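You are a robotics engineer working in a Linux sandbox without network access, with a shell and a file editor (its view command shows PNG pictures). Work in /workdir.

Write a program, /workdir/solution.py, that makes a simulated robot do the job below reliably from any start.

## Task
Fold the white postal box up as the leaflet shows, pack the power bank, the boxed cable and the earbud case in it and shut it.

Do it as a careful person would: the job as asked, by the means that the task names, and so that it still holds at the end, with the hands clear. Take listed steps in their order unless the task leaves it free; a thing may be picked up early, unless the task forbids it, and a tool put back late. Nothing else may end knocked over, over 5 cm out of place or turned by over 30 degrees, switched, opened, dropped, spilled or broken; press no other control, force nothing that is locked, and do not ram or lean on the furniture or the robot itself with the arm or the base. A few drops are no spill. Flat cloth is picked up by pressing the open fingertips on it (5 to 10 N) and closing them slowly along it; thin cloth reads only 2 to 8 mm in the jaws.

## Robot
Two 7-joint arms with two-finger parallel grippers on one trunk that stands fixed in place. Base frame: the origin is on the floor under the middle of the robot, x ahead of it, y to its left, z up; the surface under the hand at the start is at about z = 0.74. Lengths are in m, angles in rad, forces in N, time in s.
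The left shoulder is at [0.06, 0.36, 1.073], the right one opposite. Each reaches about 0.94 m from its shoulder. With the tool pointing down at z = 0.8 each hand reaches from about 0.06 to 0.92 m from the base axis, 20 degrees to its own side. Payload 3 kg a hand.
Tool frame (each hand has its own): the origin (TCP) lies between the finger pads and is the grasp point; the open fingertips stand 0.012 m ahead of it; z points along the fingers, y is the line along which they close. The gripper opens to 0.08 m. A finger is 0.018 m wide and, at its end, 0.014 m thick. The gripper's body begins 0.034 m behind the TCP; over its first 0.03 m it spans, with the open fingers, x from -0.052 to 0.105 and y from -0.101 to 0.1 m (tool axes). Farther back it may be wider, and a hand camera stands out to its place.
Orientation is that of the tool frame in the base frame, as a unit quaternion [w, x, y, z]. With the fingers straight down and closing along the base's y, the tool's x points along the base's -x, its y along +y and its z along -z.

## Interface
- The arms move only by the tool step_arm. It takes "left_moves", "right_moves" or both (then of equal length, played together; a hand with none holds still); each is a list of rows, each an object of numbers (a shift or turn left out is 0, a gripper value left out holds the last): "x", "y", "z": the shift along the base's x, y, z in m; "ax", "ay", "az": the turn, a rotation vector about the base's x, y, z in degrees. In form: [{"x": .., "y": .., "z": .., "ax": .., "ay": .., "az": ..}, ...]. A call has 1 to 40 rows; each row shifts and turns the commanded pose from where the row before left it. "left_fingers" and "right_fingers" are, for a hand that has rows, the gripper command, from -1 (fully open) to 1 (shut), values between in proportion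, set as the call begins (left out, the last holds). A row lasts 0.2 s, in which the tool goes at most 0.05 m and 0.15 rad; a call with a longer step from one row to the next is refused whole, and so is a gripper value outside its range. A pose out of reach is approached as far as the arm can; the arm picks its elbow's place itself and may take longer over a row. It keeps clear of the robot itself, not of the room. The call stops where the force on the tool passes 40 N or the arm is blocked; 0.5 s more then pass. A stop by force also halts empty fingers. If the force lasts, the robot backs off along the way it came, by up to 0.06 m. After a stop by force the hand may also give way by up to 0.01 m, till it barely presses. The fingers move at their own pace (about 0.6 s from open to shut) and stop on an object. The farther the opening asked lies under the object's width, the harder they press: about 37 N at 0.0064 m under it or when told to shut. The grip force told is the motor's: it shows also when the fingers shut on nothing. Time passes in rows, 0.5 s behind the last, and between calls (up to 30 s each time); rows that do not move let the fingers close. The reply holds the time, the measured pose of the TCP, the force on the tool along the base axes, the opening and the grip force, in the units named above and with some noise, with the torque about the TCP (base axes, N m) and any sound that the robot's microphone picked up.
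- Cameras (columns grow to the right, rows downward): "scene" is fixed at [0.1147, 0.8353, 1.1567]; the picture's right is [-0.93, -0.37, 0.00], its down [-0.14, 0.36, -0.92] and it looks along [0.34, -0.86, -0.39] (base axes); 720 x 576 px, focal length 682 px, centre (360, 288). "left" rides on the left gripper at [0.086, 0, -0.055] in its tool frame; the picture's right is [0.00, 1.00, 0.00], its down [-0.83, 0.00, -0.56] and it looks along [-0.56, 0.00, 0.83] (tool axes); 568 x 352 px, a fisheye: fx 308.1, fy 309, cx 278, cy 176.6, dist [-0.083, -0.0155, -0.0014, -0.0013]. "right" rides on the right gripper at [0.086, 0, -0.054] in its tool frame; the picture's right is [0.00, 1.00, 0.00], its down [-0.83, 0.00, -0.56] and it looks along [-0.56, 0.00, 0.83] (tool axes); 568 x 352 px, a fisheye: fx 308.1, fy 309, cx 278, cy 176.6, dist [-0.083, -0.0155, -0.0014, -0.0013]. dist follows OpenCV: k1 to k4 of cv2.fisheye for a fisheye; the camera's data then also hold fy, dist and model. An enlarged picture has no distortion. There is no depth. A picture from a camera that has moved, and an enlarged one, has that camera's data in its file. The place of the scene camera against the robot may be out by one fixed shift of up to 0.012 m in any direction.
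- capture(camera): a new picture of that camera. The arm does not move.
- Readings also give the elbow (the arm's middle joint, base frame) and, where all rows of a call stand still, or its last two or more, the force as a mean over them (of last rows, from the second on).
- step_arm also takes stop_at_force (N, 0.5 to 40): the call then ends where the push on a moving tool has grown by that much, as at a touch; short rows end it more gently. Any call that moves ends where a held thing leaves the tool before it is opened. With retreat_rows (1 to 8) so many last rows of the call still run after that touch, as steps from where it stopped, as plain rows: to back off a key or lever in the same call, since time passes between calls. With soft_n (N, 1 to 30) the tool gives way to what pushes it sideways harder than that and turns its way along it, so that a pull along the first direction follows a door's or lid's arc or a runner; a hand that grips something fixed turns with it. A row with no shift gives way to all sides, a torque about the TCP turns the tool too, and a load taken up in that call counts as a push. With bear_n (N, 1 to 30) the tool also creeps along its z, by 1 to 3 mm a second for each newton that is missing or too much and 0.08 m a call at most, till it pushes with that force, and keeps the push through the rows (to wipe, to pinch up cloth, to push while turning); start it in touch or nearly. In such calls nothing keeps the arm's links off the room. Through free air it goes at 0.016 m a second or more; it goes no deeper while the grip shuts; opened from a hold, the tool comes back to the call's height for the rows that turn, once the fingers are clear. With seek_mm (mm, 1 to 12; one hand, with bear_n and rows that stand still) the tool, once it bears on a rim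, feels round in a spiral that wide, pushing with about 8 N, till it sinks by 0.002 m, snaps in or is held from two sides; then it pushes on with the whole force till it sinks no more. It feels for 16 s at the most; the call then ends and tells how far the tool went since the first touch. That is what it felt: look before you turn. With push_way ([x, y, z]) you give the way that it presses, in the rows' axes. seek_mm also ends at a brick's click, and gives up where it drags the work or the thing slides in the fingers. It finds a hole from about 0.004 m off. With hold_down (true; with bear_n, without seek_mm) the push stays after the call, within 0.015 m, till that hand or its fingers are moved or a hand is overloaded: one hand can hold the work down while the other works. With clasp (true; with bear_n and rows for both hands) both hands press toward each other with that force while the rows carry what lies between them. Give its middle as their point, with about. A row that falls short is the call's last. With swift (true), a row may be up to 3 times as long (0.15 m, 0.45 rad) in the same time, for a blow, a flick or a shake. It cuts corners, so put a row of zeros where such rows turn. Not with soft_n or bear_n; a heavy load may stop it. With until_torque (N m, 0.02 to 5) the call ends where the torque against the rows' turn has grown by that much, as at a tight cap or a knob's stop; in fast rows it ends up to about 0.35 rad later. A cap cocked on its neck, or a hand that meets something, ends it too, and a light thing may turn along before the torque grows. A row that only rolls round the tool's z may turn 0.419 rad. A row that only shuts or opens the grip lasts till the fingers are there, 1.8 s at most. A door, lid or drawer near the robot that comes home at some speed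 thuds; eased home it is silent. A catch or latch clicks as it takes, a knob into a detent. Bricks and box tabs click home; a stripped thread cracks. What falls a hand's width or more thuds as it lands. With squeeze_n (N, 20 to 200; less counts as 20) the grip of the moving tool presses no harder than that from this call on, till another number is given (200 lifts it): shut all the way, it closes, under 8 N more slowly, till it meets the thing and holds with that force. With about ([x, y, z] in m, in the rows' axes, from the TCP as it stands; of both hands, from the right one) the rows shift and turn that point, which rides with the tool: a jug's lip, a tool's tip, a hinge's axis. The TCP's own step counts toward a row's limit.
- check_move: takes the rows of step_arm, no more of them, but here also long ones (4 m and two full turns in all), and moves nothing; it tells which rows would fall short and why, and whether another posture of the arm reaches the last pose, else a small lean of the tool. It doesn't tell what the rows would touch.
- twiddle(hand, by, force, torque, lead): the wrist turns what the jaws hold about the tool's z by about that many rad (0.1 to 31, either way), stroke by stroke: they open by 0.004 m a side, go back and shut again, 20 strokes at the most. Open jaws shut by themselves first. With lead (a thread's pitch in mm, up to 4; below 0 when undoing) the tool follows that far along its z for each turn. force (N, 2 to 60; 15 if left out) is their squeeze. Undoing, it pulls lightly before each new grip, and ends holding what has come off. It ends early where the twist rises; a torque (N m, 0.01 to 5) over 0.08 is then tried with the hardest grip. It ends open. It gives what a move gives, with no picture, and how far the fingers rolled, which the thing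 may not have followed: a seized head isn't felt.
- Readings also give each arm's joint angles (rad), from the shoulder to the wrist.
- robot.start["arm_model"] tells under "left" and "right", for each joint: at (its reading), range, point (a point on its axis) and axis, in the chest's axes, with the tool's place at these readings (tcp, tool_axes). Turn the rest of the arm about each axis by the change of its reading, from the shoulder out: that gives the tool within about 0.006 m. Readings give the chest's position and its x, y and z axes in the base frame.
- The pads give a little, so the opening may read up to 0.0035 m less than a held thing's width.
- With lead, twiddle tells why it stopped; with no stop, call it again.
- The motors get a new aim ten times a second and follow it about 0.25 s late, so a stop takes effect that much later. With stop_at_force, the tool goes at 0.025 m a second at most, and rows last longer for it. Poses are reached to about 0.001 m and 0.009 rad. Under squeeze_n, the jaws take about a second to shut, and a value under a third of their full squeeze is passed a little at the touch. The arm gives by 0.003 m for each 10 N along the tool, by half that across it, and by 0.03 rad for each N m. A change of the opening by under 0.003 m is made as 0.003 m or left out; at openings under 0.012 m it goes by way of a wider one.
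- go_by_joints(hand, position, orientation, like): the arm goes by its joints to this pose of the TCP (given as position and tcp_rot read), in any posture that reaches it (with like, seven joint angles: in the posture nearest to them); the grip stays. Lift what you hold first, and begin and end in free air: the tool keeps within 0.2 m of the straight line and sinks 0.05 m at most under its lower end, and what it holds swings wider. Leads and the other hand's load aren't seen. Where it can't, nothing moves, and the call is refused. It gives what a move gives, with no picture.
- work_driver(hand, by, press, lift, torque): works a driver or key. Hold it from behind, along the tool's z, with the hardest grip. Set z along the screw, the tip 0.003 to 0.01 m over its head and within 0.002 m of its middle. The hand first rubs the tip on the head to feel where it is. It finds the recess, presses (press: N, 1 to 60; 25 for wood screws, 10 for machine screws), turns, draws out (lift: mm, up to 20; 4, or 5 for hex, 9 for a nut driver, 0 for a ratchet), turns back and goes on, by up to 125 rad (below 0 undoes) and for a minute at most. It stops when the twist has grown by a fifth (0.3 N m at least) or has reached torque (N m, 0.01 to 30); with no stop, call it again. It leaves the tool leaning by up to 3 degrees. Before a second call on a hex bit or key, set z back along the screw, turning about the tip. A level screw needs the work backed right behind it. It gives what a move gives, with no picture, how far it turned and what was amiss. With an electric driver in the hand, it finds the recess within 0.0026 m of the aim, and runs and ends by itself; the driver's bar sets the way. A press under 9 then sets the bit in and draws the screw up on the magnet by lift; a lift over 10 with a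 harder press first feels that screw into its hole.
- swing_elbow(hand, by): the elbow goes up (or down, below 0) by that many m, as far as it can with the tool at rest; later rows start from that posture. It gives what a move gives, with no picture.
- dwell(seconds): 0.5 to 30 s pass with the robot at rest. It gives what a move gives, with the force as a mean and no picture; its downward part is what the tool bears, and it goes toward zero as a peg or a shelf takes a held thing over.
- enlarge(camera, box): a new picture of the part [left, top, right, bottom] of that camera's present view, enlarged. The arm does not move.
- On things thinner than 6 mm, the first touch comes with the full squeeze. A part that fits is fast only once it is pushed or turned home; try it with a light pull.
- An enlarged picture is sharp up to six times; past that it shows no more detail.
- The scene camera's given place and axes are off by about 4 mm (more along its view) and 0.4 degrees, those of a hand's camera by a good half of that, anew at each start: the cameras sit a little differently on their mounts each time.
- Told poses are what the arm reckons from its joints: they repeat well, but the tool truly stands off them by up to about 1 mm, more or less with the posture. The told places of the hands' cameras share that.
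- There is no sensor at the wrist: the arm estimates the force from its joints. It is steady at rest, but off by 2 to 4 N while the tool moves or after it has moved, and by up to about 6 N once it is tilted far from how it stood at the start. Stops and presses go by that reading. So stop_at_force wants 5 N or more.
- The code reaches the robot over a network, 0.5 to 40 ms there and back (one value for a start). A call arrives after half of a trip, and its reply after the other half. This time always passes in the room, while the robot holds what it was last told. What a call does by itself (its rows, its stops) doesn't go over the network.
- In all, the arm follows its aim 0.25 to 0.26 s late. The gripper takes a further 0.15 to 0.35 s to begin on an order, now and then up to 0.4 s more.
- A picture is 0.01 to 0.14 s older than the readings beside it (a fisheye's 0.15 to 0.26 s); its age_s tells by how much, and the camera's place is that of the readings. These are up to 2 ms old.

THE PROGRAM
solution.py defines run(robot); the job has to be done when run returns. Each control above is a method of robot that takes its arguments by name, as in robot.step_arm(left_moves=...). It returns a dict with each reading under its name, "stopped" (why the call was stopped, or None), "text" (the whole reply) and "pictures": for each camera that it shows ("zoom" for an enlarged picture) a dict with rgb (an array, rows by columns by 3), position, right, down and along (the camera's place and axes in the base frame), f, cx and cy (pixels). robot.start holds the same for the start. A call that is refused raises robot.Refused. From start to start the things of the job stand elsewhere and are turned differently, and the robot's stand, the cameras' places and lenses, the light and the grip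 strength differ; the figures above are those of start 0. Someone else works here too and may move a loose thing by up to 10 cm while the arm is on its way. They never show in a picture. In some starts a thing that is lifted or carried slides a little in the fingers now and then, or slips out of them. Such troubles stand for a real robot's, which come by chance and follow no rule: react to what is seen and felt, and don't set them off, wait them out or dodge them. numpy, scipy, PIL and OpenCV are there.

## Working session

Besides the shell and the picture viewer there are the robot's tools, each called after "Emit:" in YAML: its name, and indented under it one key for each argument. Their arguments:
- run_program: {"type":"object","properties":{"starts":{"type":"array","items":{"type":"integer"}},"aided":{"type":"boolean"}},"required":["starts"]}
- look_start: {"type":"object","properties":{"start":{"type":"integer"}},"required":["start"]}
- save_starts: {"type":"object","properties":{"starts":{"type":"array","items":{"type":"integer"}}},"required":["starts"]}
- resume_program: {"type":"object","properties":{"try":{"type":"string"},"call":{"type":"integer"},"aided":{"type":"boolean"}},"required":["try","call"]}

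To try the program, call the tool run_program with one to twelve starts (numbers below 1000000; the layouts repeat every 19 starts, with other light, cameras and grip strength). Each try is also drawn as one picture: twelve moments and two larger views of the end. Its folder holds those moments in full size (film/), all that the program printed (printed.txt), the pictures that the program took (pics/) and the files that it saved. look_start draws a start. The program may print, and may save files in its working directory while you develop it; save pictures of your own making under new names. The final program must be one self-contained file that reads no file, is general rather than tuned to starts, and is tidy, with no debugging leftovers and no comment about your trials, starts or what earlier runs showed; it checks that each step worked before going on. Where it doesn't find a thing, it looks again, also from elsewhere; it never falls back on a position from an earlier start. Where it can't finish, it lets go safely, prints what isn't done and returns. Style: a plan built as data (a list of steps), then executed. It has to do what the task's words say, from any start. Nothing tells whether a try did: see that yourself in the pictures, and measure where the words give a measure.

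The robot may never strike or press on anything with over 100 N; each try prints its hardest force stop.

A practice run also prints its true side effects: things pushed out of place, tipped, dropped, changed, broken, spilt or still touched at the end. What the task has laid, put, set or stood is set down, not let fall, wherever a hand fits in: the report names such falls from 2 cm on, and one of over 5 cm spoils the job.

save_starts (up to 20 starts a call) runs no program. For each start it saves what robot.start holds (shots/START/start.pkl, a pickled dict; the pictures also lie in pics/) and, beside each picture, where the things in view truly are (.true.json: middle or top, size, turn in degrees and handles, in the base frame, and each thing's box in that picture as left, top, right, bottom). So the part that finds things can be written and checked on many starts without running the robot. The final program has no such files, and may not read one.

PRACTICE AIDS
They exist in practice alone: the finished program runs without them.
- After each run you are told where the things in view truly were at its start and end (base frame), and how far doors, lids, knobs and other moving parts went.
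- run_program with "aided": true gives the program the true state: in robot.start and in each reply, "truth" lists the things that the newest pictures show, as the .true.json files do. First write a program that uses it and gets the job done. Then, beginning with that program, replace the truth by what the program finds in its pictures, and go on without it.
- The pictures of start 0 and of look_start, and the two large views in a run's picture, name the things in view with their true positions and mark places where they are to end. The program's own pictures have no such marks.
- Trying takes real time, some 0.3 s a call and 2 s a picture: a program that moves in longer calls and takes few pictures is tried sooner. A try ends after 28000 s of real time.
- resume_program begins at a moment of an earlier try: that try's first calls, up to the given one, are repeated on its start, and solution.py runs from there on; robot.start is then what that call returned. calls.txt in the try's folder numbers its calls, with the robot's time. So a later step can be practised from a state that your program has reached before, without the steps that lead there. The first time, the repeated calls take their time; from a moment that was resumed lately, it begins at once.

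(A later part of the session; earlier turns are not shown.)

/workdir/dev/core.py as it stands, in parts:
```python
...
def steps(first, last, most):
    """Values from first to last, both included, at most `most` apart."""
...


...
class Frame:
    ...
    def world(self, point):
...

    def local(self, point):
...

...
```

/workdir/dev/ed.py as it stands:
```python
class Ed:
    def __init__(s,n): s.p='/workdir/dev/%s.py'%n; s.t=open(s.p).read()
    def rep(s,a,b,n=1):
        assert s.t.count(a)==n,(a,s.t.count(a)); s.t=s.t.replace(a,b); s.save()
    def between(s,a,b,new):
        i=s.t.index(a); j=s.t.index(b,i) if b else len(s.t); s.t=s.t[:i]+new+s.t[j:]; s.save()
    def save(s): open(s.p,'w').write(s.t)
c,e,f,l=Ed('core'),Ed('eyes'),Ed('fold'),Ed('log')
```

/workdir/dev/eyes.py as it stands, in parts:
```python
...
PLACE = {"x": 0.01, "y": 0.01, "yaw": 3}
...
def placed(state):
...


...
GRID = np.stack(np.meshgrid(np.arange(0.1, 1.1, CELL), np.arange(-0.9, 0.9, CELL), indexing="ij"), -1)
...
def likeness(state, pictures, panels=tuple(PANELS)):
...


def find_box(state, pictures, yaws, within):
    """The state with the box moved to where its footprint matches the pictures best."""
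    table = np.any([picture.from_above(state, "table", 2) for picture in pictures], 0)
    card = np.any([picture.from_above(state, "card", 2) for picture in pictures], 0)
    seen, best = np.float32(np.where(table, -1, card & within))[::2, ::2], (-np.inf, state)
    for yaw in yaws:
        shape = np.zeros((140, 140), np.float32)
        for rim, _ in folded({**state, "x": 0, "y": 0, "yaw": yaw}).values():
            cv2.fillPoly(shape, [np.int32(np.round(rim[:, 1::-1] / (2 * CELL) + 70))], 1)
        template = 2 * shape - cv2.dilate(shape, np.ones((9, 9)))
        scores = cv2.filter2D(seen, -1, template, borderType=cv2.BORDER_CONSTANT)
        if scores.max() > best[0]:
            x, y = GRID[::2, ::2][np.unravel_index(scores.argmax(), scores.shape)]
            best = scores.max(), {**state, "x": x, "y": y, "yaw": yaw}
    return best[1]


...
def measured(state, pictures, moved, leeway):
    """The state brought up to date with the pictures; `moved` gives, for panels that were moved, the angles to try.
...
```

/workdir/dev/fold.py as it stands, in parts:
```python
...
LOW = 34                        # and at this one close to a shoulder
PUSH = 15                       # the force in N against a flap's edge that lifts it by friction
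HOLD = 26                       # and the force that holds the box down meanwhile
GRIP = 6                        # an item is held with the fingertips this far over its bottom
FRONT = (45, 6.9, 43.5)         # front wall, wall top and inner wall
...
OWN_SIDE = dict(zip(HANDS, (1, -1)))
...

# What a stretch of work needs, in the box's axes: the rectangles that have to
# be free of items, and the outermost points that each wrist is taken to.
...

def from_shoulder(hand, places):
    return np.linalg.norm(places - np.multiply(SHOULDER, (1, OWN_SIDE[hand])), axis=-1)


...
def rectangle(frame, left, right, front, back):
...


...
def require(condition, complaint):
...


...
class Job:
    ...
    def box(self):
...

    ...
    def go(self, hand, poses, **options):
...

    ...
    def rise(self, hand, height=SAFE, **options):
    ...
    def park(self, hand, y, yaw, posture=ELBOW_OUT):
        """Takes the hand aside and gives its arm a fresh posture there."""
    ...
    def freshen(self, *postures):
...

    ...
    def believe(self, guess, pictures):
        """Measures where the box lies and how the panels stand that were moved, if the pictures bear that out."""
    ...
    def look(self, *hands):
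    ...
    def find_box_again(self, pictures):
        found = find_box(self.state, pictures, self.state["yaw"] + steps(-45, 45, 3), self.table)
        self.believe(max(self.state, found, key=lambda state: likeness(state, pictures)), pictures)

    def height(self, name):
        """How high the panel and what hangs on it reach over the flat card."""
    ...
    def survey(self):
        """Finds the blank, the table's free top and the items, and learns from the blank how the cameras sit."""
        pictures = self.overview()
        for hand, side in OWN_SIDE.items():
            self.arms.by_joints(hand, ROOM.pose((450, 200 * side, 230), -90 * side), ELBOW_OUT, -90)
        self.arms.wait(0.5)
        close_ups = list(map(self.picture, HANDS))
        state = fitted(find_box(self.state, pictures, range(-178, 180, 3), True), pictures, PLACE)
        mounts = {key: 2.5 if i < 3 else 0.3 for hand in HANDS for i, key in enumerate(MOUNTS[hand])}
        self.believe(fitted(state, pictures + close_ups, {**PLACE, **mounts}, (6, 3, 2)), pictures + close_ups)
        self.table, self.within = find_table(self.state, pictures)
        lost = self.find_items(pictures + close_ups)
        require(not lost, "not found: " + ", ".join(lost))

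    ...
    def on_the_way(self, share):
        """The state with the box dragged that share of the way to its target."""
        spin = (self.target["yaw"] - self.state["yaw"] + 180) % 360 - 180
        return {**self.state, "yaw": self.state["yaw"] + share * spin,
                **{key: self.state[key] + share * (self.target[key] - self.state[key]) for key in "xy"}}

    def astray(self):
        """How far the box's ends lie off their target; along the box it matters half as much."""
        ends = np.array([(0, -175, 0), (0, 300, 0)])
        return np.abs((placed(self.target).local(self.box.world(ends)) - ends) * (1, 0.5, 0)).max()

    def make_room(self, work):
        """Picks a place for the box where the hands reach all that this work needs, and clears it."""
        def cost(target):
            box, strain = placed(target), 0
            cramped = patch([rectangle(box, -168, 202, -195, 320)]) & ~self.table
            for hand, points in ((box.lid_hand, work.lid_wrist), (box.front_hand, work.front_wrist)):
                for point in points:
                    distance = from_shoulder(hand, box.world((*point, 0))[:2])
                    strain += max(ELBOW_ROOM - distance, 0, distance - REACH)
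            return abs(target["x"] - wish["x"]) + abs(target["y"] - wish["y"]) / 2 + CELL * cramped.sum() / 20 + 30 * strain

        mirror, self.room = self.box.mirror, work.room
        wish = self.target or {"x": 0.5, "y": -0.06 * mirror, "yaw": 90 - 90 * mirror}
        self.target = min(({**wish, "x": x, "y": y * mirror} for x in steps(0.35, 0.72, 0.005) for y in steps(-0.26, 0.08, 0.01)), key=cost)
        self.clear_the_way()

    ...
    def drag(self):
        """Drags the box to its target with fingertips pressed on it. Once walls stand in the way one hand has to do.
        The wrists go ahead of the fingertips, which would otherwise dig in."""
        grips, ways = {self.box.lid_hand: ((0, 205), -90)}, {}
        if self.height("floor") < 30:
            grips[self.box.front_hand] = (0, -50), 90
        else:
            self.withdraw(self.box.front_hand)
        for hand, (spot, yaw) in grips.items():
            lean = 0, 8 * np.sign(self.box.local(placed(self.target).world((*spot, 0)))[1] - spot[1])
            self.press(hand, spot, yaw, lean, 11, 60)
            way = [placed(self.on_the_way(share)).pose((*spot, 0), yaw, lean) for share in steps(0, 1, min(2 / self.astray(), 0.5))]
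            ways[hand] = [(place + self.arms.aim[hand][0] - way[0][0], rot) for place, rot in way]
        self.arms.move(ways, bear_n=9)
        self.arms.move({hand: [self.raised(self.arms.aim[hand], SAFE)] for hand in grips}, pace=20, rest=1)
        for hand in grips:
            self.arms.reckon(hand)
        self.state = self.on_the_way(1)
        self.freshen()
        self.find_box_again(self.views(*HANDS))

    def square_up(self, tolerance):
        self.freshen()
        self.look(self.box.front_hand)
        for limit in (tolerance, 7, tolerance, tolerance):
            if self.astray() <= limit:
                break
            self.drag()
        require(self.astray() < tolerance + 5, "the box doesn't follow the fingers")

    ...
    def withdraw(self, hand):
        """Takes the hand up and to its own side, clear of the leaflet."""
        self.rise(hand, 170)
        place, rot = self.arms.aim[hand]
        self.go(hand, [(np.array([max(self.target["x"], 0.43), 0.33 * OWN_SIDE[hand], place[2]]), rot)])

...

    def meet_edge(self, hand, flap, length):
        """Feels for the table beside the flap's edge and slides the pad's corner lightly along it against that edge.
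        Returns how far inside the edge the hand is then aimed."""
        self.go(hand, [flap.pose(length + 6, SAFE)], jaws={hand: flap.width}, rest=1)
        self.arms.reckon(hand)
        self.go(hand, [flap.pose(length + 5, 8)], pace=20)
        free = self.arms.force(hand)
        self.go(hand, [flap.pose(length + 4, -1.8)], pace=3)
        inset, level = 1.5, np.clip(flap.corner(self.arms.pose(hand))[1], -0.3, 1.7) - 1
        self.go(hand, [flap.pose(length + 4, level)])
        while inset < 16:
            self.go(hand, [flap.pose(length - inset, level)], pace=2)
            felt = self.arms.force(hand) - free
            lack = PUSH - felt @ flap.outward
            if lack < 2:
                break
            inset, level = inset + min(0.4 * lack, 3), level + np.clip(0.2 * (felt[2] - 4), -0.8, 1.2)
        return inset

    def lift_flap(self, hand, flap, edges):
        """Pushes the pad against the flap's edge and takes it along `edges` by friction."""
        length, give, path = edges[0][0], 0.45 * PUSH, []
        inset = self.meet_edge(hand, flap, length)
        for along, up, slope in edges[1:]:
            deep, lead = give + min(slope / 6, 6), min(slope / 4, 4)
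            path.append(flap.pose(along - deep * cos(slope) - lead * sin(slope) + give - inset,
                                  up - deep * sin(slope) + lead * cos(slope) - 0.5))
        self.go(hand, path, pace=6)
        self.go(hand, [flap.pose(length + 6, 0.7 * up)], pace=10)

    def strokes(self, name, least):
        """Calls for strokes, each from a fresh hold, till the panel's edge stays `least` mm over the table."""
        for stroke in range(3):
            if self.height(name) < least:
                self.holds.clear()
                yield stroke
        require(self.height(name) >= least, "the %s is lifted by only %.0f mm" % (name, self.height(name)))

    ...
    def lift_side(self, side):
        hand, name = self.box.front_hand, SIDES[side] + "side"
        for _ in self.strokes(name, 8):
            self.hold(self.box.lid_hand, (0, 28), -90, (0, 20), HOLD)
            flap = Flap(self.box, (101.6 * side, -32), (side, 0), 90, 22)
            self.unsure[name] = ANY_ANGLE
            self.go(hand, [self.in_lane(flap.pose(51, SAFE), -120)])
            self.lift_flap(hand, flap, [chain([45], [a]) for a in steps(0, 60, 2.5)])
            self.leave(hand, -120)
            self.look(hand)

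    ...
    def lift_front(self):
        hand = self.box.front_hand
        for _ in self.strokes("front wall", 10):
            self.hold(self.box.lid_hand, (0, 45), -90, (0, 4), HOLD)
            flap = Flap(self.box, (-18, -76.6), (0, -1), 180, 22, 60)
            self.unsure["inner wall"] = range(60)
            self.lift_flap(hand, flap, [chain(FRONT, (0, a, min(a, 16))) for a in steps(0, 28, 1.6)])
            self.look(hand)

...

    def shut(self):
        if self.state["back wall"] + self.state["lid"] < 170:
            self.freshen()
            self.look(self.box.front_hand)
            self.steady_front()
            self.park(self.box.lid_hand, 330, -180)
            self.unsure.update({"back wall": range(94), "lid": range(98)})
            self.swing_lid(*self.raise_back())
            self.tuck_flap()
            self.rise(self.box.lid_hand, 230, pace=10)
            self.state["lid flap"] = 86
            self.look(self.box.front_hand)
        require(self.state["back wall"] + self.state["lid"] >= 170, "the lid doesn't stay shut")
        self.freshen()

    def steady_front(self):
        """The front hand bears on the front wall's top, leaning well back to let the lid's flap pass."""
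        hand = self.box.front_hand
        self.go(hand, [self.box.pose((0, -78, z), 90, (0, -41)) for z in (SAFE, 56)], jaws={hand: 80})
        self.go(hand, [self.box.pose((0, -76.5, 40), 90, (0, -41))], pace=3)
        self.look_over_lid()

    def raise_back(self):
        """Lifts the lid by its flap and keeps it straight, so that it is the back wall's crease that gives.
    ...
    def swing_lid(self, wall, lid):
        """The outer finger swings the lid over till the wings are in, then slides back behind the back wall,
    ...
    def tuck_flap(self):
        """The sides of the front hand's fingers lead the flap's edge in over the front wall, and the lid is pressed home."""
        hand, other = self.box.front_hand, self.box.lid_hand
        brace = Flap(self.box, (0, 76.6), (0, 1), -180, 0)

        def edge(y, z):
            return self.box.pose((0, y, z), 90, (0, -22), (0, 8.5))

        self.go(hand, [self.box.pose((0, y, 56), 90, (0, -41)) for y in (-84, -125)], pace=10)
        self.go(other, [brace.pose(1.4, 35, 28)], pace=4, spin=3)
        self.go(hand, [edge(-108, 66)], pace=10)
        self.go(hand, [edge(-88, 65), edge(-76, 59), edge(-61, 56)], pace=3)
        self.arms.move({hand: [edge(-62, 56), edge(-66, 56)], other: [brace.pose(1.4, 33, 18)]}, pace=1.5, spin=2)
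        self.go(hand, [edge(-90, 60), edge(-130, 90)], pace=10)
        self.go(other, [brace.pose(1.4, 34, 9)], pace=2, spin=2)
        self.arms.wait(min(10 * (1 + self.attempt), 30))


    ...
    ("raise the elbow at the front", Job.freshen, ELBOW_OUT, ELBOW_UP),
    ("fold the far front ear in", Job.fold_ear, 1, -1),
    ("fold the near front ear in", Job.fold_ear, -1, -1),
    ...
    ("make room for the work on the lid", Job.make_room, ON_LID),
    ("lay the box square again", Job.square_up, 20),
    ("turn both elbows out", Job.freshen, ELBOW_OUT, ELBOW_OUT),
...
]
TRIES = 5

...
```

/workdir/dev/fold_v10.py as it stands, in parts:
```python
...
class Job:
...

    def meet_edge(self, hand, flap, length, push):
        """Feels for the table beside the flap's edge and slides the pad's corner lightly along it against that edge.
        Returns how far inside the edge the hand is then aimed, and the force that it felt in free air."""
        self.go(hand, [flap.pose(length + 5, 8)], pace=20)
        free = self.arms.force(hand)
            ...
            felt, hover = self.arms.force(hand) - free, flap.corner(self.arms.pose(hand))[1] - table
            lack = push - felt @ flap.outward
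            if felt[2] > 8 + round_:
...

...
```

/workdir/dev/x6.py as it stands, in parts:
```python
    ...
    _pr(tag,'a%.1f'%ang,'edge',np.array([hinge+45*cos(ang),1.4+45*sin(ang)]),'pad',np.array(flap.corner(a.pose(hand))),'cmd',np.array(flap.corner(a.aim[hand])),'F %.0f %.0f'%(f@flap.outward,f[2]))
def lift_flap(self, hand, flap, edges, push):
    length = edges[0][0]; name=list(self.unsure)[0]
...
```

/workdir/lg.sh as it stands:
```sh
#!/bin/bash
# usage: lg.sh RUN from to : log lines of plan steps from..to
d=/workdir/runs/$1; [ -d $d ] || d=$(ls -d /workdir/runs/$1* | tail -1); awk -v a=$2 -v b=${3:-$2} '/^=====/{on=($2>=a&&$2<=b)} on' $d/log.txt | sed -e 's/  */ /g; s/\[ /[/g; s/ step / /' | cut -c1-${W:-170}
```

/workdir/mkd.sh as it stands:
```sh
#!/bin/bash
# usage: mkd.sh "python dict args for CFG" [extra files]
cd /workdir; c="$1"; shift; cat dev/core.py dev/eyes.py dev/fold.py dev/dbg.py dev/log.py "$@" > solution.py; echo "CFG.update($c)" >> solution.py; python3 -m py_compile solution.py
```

```bash
cd /workdir && ./lg.sh 128_start13 13 18 | grep -E "=====|LOOK|PRINT" | head -50; ./lg.sh 128_start13 18 | head -50
```

```text
===== 13 make room for the work on the back call 584
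===== 14 lay the box square call 584
 LOOK (590, 'left') [-0.2 1.7 0.2] | x 0.5822 y 0.0480 yaw 173.59
 LOOK (605, 'right') [0.4 0.5 -0. ] | x 0.5814 y 0.0563 yaw 174.91
 LOOK (618, 'right') [0.8 0.3 -0.1] | x 0.5808 y 0.0576 yaw 175.36
 LOOK (632, 'right') [0.9 0.5 -0.1] | x 0.5808 y 0.0575 yaw 175.33
 LOOK (645, 'right') [0.7 0.6 -0. ] | x 0.5806 y 0.0580 yaw 175.44
===== 15 fold the far back ear in call 646
 LOOK (652, 'left') [0.8 1.4 -0.1] fbear=-38/-31 | x 0.5805 y 0.0572 yaw 175.33
 LOOK (660, 'left') [0.1 2.1 0.3] fbear=94/92 | x 0.5799 y 0.0566 yaw 175.71
===== 16 fold the near back ear in call 661
 LOOK (668, 'left') [0.4 0.9 0.1] nbear=92/90 | x 0.5803 y 0.0576 yaw 175.56
===== 17 make room for the work on the lid call 669
===== 18 lay the box square again call 669
 LOOK (676, 'left') [0.5 1.4 -0.2] | x 0.5795 y 0.0566 yaw 175.34
 LOOK (690, 'right') [1. 0.2 -0.1] | x 0.5801 y 0.0578 yaw 175.42
 LOOK (704, 'right') [0.9 0.4 -0.1] | x 0.5800 y 0.0578 yaw 175.45
 LOOK (718, 'right') [1.3 0.7 -0.1] | x 0.5803 y 0.0578 yaw 175.41
 LOOK (732, 'right') [0.8 0.5 -0.1] | x 0.5799 y 0.0584 yaw 175.55
 PRINT the box doesn't follow the fingers
 LOOK (748, 'right') [-0.6 -1. 0.1] | x 0.5787 y 0.0599 yaw 175.78
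 LOOK (757, 'right') [-0.1 0.4 0.1] | x 0.5790 y 0.0585 yaw 175.81
 LOOK (764, 'left') [-0.9 0.7 0.1] | x 0.5782 y 0.0583 yaw 175.78
 LOOK (777, 'right') [0.5 0.6 0.1] | x 0.5792 y 0.0585 yaw 175.87
 LOOK (790, 'right') [0.8 0.7 -0.1] | x 0.5794 y 0.0587 yaw 175.88
 LOOK (804, 'right') [0.6 0.3 0. ] | x 0.5790 y 0.0590 yaw 175.95
 LOOK (818, 'right') [0.7 0.4 -0. ] | x 0.5789 y 0.0586 yaw 175.95
 PRINT the box doesn't follow the fingers
 LOOK (834, 'right') [-0.6 -0.7 0. ] | x 0.5778 y 0.0599 yaw 176.03
 LOOK (843, 'right') [0.1 0.4 0. ] | x 0.5783 y 0.0587 yaw 176.01
 LOOK (850, 'left') [0.5 1.7 -0.1] | x 0.5786 y 0.0573 yaw 175.85
 LOOK (863, 'right') [0.5 0.3 0. ] | x 0.5784 y 0.0600 yaw 176.20
 LOOK (876, 'right') [0.7 0.5 0.1] | x 0.5786 y 0.0597 yaw 176.23
 LOOK (891, 'right') [0.7 0.4 -0. ] | x 0.5782 y 0.0593 yaw 176.33
 LOOK (905, 'right') [0.5 0.1 0.1] | x 0.5775 y 0.0592 yaw 176.40
===== 18 lay the box square again call 669
670 t1002 *L [-1.4 250.4 80.5] F[0 1 -1] o80 e30 j0.7 e53 j0.5
671 t1003 *L [10.3 323.6 170.1] F[1 0 -1] o80 e30 j0.7 e57 j0.7
672 t1004 go_b *L [10.5 328.3 170.3] F[0 0 -1] o80 e30 j0.7 e50 j0.9
673 t1005 *W [-25.5 -135.6 169.4] F[0 1 0] o80 e31 j0.7 e51 j0.9
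674 t1006 go_b *W [-25.3 -135.9 169.3] F[-1 1 0] o80 e31 j0.7 e51 j0.9
675 t1007 *W [-0.1 -134. 170. ] F[-2 0 -1] o80 e31 j0.7 e51 j0.9
 LOOK (676, 'left') [0.5 1.4 -0.2] | x 0.5795 y 0.0566 yaw 175.34
 AGREE [398.8 35492. 297. ]
678 t1009 *W [-37.7 -271.1 170.7] F[0 1 0] o80 e34 j0.7 e51 j0.9
679 t1010 *L [0. 204.1 79.7] F[-1 1 0] o60 e34 j0.7 e43 j0.9
680 t1011 *L [-0.9 204.6 13.9] F[0 -1 0] o60 e34 j0.7 e42 j0.9
681 t1013 *L [-0. 204.7 4.1] F[-4 2 9] o60 e34 j0.7 e42 j0.9
682 t1014 *L [-0. 204.7 4.1] F[-2 1 9] o60 e34 j0.7 e42 j0.9
683 t1017 *L [0.7 202.3 4.2] F[-3 1 9] o60 e34 j0.7 e42 j0.9
684 t1019 *L [-0.1 202.4 80.1] F[-1 -1 1] o60 e34 j0.7 e42 j0.9
685 t1020 *L [-0.6 331.2 169.8] F[1 -1 -2] o80 e34 j0.7 e47 j0.9
686 t1021 go_b *L [0. 329.4 170.6] F[0 0 -1] o80 e34 j0.7 e50 j0.9
687 t1023 *W [-0.6 -135.4 170.3] F[-3 -1 1] o80 e31 j0.7 e50 j0.9
688 t1025 go_b *W [0.5 -134.7 170.6] F[-2 -1 0] o80 e31 j0.7 e50 j0.9
 LOOK (690, 'right') [1. 0.2 -0.1] | x 0.5801 y 0.0578 yaw 175.42
 AGREE [403.9 38624. 167. ]
692 t1027 *W [-37.1 -270.8 169.7] F[-1 0 0] o80 e34 j0.7 e50 j0.9
693 t1028 *L [-0.1 206. 79.8] F[-1 0 0] o60 e34 j0.7 e42 j0.9
694 t1030 *L [0.4 205.8 13.9] F[-1 -1 0] o60 e34 j0.7 e42 j0.9
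695 t1031 *L [0.5 205.7 4.2] F[-3 2 10] o60 e34 j0.7 e42 j0.9
696 t1032 *L [0.5 205.8 4.2] F[0 0 10] o60 e34 j0.7 e42 j0.9
697 t1036 *L [1.7 204.3 4.5] F[-2 -2 9] o60 e34 j0.7 e42 j0.9
698 t1037 *L [0.6 205.2 79.7] F[-1 -2 0] o60 e34 j0.7 e42 j0.9
699 t1039 *L [0.7 332.5 169.6] F[-1 -2 -1] o80 e34 j0.7 e46 j0.9
700 t1040 go_b *L [-0.1 330.5 170.3] F[0 0 0] o80 e34 j0.7 e50 j0.9
701 t1041 *W [-0.3 -134.6 169.7] F[-2 -1 -1] o80 e31 j0.7 e50 j0.9
702 t1042 go_b *W [-0.5 -135.2 169.7] F[-2 -1 -1] o80 e31 j0.7 e50 j0.9
 LOOK (704, 'right') [0.9 0.4 -0.1] | x 0.5800 y 0.0578 yaw 175.45
 AGREE [398.3 38530. 159. ]
706 t1044 *W [-35.7 -270. 169.7] F[-1 -1 0] o80 e35 j0.7 e50 j0.9
707 t1046 *L [0.2 204.5 79.9] F[-1 0 0] o60 e34 j0.7 e42 j0.9
708 t1047 *L [-0.2 203.6 13.9] F[-1 -2 0] o60 e34 j0.7 e42 j0.9
709 t1048 *L [0.5 204.5 4.2] F[-4 2 10] o60 e34 j0.7 e42 j0.9
710 t1049 *L [0.4 204.6 4.2] F[-2 -1 9] o60 e34 j0.7 e42 j0.9
711 t1053 *L [1.1 202.6 4.1] F[0 -1 8] o60 e34 j0.7 e42 j0.8
712 t1054 *L [0.2 204.1 80.1] F[-2 0 0] o60 e34 j0.7 e42 j0.9
713 t1056 *L [1. 330.7 169.5] F[0 -1 -1] o80 e34 j0.7 e46 j0.9
714 t1057 go_b *L [0.2 329.9 171. ] F[0 0 1] o80 e34 j0.7 e50 j0.9
715 t1058 *W [0.3 -134.4 170.1] F[-1 -2 0] o80 e31 j0.7 e50 j0.9
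716 t1059 go_b *W [0. -134.2 170.6] F[0 -1 -1] o80 e31 j0.7 e50 j0.9
 LOOK (718, 'right') [1.3 0.7 -0.1] | x 0.5803 y 0.0578 yaw 175.41
 AGREE [398.1 38564.5 170. ]
720 t1062 *W [-37.2 -270.3 170.2] F[-1 2 -1] o80 e35 j0.7 e50 j0.9
721 t1063 *L [-0.4 205.6 79.2] F[-2 0 0] o60 e35 j0.7 e42 j0.9
```

```bash
cd /workdir && for r in runs/128_start{9,10,12,15} runs/122_start{4,8,11} runs/114_start{1,2,5,7}; do echo $r; ./lg.sh $(basename $r) 12 19 | grep -E "=====|LOOK" | sed -e 's/LOOK ([0-9]*, .[a-z]*.)//; s/.*| //; s/===== \([0-9]*\).*/#\1/' | tr '\n' ' ' | sed -e 's/yaw //g; s/x //g; s/y //g' | cut -c1-420; echo; done
```

```text
runs/128_start9
#12 0.3660 0.0583 0.00 0.3670 0.0579 0.00 #13 #14 0.3667 0.0585 0.13 #15 0.3670 0.0587 0.13 0.3681 0.0596 -0.08 #16 0.3660 0.0580 -0.01 0.3663 0.0580 -0.02 0.3668 0.0594 0.09 0.3677 0.0580 -0.10 #17 #18 0.3667 0.0591 0.13 0.3776 -0.1300 2.93 0.3751 -0.1843 2.23 #19 

runs/128_start10
#12 0.5278 0.0469 177.44 #13 #14 0.5275 0.0470 177.36 #15 0.5278 0.0467 177.37 0.5281 0.0464 177.42 #16 0.5284 0.0469 177.45 #17 #18 0.5280 0.0469 177.35 0.5209 0.0591 178.26 0.5208 0.0592 178.28 #19 

runs/128_start12
#12 0.3786 0.0498 1.19 #13 #14 0.3760 0.0494 0.87 #15 0.3759 0.0502 0.87 0.3766 0.0495 0.74 #16 0.3765 0.0501 0.74 #17 #18 0.3757 0.0497 0.86 0.3769 0.0484 0.89 0.3762 0.0464 1.06 0.3794 -0.1279 -0.62 0.3783 -0.1284 -0.74 0.3787 -0.1759 0.00 0.3777 -0.1874 0.24 #19 

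runs/128_start15
#12 0.5745 -0.0423 5.10 #13 #14 0.5732 -0.0400 4.66 0.5701 -0.0611 2.84 0.5702 -0.0610 2.89 #15 0.5692 -0.0604 2.44 0.5697 -0.0615 2.25 #16 0.5695 -0.0613 2.30 #17 #18 0.5706 -0.0608 2.77 #19 

runs/122_start4
#12 0.4845 -0.0543 1.10 #13 0.4842 -0.0539 1.16 0.4849 -0.0543 0.93 #14 0.4853 -0.0531 0.96 #15 #16 0.4841 -0.0524 1.14 #17 #18 0.4850 -0.0533 1.29 0.4840 -0.0527 2.20 #19 0.4837 -0.0525 2.23 

runs/122_start8
#12 0.4710 -0.0332 2.91 #13 0.4716 -0.0344 2.77 0.4717 -0.0341 2.59 #14 0.4721 -0.0342 2.52 #15 #16 0.4718 -0.0346 2.64 #17 #18 0.4705 -0.0373 2.64 0.4700 -0.0371 3.53 #19 0.4690 -0.0371 3.45 

runs/122_start11
#12 0.4850 -0.0483 1.67 #13 0.4850 -0.0485 1.76 0.4853 -0.0485 1.67 #14 0.4845 -0.0488 1.74 #15 #16 0.4845 -0.0477 1.72 #17 #18 0.4855 -0.0467 2.06 0.4845 -0.0466 2.89 #19 0.4843 -0.0467 2.82 

runs/114_start1
#12 0.5088 -0.0537 1.81 0.5060 -0.0536 1.16 0.5060 -0.0358 1.40 #13 0.5061 -0.0363 1.17 0.5070 -0.0361 1.07 #14 0.5064 -0.0362 1.05 #15 #16 0.5063 -0.0354 1.21 #17 #18 0.5058 -0.0347 1.21 0.5050 -0.0331 2.18 #19 0.5050 -0.0338 2.24 

runs/114_start2
#12 0.5063 -0.0593 2.07 0.5045 -0.0656 1.22 0.5039 -0.0572 1.37 0.5047 -0.0606 1.24 0.5049 -0.0428 1.01 #13 0.5045 -0.0435 1.39 0.5047 -0.0433 1.13 #14 0.5043 -0.0437 1.13 #15 #16 0.5038 -0.0429 1.32 #17 #18 0.5057 -0.0423 1.93 0.5048 -0.0414 3.03 #19 0.5046 -0.0412 2.97 

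runs/114_start5
#12 0.5112 -0.0327 4.05 #13 0.5109 -0.0329 4.16 0.5111 -0.0331 3.91 0.5140 -0.0308 5.06 0.5107 -0.0318 4.16 0.5109 -0.0328 4.17 0.5110 -0.0330 3.99 0.5133 -0.0304 5.07 0.5103 -0.0312 4.21 0.5104 -0.0322 4.19 0.5111 -0.0327 3.96 #14 0.5114 -0.0320 4.03 #15 #16 0.5112 -0.0320 4.22 0.5072 -0.0533 2.49 #17 #18 0.5071 -0.0529 2.45 0.5052 -0.0512 3.24 #19 0.5052 -0.0522 3.35 

runs/114_start7
#12 0.5071 0.0591 176.92 #13 0.5068 0.0590 176.79 0.5070 0.0585 176.97 #14 0.5074 0.0588 176.94 #15 #16 0.5067 0.0563 176.81 #17 #18 0.5069 0.0591 176.79 0.5058 0.0602 175.97 #19 0.5051 0.0596 176.17 
```

```bash
cd /workdir && for n in core eyes fold log; do cp dev/$n.py dev/${n}_v12.py; done && python3 - <<'P'
exec(open('/workdir/dev/ed.py').read())
# B: the push varies from stroke to stroke
f.rep('''PUSH = 15                       # the force in N against a flap's edge that lifts it by friction
HOLD = 26                       # and the force that holds the box down meanwhile
''','''PUSHES = (15, 13, 11)           # the forces in N against a flap's edge that are tried to lift it by friction
HOLD = 26                       # the force that holds the box down meanwhile
''')
f.rep('def meet_edge(self, hand, flap, length):','def meet_edge(self, hand, flap, length, push):')
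f.rep('lack = PUSH - felt','lack = push - felt')
f.rep('def lift_flap(self, hand, flap, edges):','def lift_flap(self, hand, flap, edges, push):')
f.rep('''edges[0][0], 0.45 * PUSH, []
        inset = self.meet_edge(hand, flap, length)''','''edges[0][0], 0.45 * push, []
        inset = self.meet_edge(hand, flap, length, push)''')
f.rep('give + min(slope / 6, 6), min','give + push * min(slope / 95, 0.4), min')
f.rep('''    def strokes(self, name, least):
        """Calls for strokes, each from a fresh hold, till the panel's edge stays `least` mm over the table."""
        for stroke in range(3):
            if self.height(name) < least:
                self.holds.clear()
                yield stroke
''','''    def strokes(self, name, least, pushes=PUSHES):
        """Calls for strokes, each from a fresh hold, till the panel's edge stays `least` mm over the table."""
        for push in pushes:
            if self.height(name) < least:
                self.holds.clear()
                yield push
''')
f.rep('for _ in self.strokes(name, 8):','for push in self.strokes(name, 8, PUSHES[::side]):')
f.rep('for _ in self.strokes(','for push in self.strokes(',3)
f.rep('for a in steps(0, 60, 2.5)])','for a in steps(0, 60, 2.5)], push)',3)
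f.rep('for a in steps(0, 28, 1.6)])','for a in steps(0, 28, 1.6)], push)')
# C: reach
f.between('# What a stretch of work needs','\n\ndef from_shoulder','''# What a stretch of work needs, in the box's axes: the rectangles that have to be free of items,
# how far toward the robot it needs the table, and the outermost points that each wrist is taken to.
Work = namedtuple("Work", "room bed lid_wrist front_wrist")
ON_FRONT = Work([(-195, 195, -250, 375), (-90, 90, -315, 0)], -168, [(0, 55)], [(-150, -150), (167, -88)])
ON_BACK = Work([(-195, 195, -130, 375)], -125, [], [(165, 88), (110, 156)])
ON_LID = Work(ON_BACK.room, -168, [(-65, 372), (106, 317), (49, 21)], [(49, 21), (0, 102)])
''')
f.rep('rectangle(box, -168, 202, -195, 320)','rectangle(box, work.bed, 202, -195, 320)')
f.rep('''    ("fold the far front ear in"''','''    ("lay the blank square again", Job.square_up, 12),
    ("fold the far front ear in"''')
f.rep('("lay the box square again", Job.square_up, 20)','("lay the box square again", Job.square_up, 20)')
# E: one hand hardly turns the box
f.rep('''        """The state with the box dragged that share of the way to its target."""
        spin = (self.target["yaw"] - self.state["yaw"] + 180) % 360 - 180
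''','''        """The state with the box dragged that share of the way to its target. One hand alone hardly
        turns it, so once walls stand in the way of the other a small turn is left as it is."""
        spin = (self.target["yaw"] - self.state["yaw"] + 180) % 360 - 180
        if self.height("floor") >= 30:
            spin -= np.clip(spin, -6, 6)
''')
f.rep('placed(self.target).local(self.box.world(ends))','placed(self.on_the_way(1)).local(self.box.world(ends))')
f.rep('''        wish = self.target or {"x": 0.5,''','''        wish = self.on_the_way(1) if self.target else {"x": 0.5,''')
f.rep('self.box.local(placed(self.target).world((*spot, 0)))','self.box.local(placed(self.on_the_way(1)).world((*spot, 0)))')
f.rep('''        self.target = min(({**wish, "x": x, "y": y * mirror} for x in steps(0.35, 0.72, 0.005) for y in steps(-0.26, 0.08, 0.01)), key=cost)
''','''        places = product(steps(0.35, 0.72, 0.005), steps(-0.26, 0.08, 0.01))
        self.target = min(({"x": x, "y": y * mirror, "yaw": wish["yaw"]} for x, y in places), key=cost)
''')
f.rep('require(self.astray() < tolerance + 5, ','require(self.astray() < tolerance + 5 + 10 * self.attempt, ')
# D
f.rep('''        found = find_box(self.state, pictures, self.state["yaw"] + steps(-45, 45, 3), self.table)
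        self.believe(max(self.state, found, key=lambda state: likeness(state, pictures)), pictures)
''','''        found = find_box(self.state, pictures, self.state["yaw"] + steps(-45, 45, 3), self.table, 0.16)
        guesses = [measured(guess, pictures, self.unsure, PLACE) for guess in (self.state, found)]
        self.believe(max(guesses, key=lambda state: likeness(state, pictures)), pictures)
''')
f.rep('range(-178, 180, 3), True)','range(-178, 180, 3), True, np.inf)')
e.rep('''def find_box(state, pictures, yaws, within):
    """The state with the box moved to where its footprint matches the pictures best."""''','''def find_box(state, pictures, yaws, within, reach):
    """The state with the box moved, by `reach` at most, to where its footprint matches the pictures best."""''')
e.rep('''    for yaw in yaws:
        shape''','''    too_far = np.linalg.norm(GRID[::2, ::2] - (state["x"], state["y"]), axis=-1) > reach
    for yaw in yaws:
        shape''')
e.rep('''borderType=cv2.BORDER_CONSTANT)
''','''borderType=cv2.BORDER_CONSTANT)
        scores[too_far] = -np.inf
''')
f.rep('''        self.go(hand, [edge(-90, 60), edge(-130, 90)], pace=10)
''','''        self.go(hand, [edge(-90, 60)], pace=10)
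        with suppress(Failed):
            self.go(hand, [edge(-105, 72)], pace=10)
''')
f.between('    def shut(self):','    def steady_front','''    def lid_slope(self):
        return self.state["back wall"] + self.state["lid"]

    def shut(self):
        if self.lid_slope() < 175:
            self.freshen()
            self.look(self.box.front_hand)
            if self.lid_slope() < 150:
                self.steady_front()
            self.park(self.box.lid_hand, 330, -180)
            self.unsure.update({"back wall": range(94), "lid": range(98)})
            self.swing_lid(*self.raise_back())
            self.tuck_flap()
            self.rise(self.box.lid_hand, 230, pace=10)
            self.state["lid flap"] = 86
            self.look(self.box.front_hand)
        require(self.lid_slope() >= 175, "the lid doesn't stay shut")
        self.freshen()

''')
f.rep('''        self.go(hand, [(np.array([max(self.target["x"], 0.43), 0.33 * OWN_SIDE[hand], place[2]]), rot)])''','''        y = OWN_SIDE[hand] * max(0.33, OWN_SIDE[hand] * self.state["y"] + 0.25)
        self.go(hand, [(np.array([max(self.target["x"], 0.43), y, place[2]]), rot)])''')
f.rep('''        """Takes the hand up and to its own side, clear of the leaflet."""''','''        """Takes the hand up and to its own side, clear of the box and the leaflet."""''')
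f.rep('TRIES = 5','TRIES = 6')
P
sed -i "s/'front':10,'far wing':20,'near wing':23,\"lid's flap\":26/'front':10,'far wing':20,'near wing':23,\"lid's flap\":26/" dev/strokes.py; grep -n "self.target" dev/fold.py; ./mkd.sh "last=99"
```

```text
94:        self.table = self.within = self.target = self.room = None
138:        pose = placed({**self.target, "x": max(self.target["x"], 0.46)}).pose((0, y, max(170, self.height("floor") + 45)), yaw)
283:        if not self.target:
304:        spin = (self.target["yaw"] - self.state["yaw"] + 180) % 360 - 180
308:                **{key: self.state[key] + share * (self.target[key] - self.state[key]) for key in "xy"}}
327:        wish = self.on_the_way(1) if self.target else {"x": 0.5, "y": -0.06 * mirror, "yaw": 90 - 90 * mirror}
329:        self.target = min(({"x": x, "y": y * mirror, "yaw": wish["yaw"]} for x, y in places), key=cost)
334:        needed = patch([rectangle(placed(self.target), *sides) for sides in self.room])
388:        self.go(hand, [(np.array([max(self.target["x"], 0.43), y, place[2]]), rot)])
```

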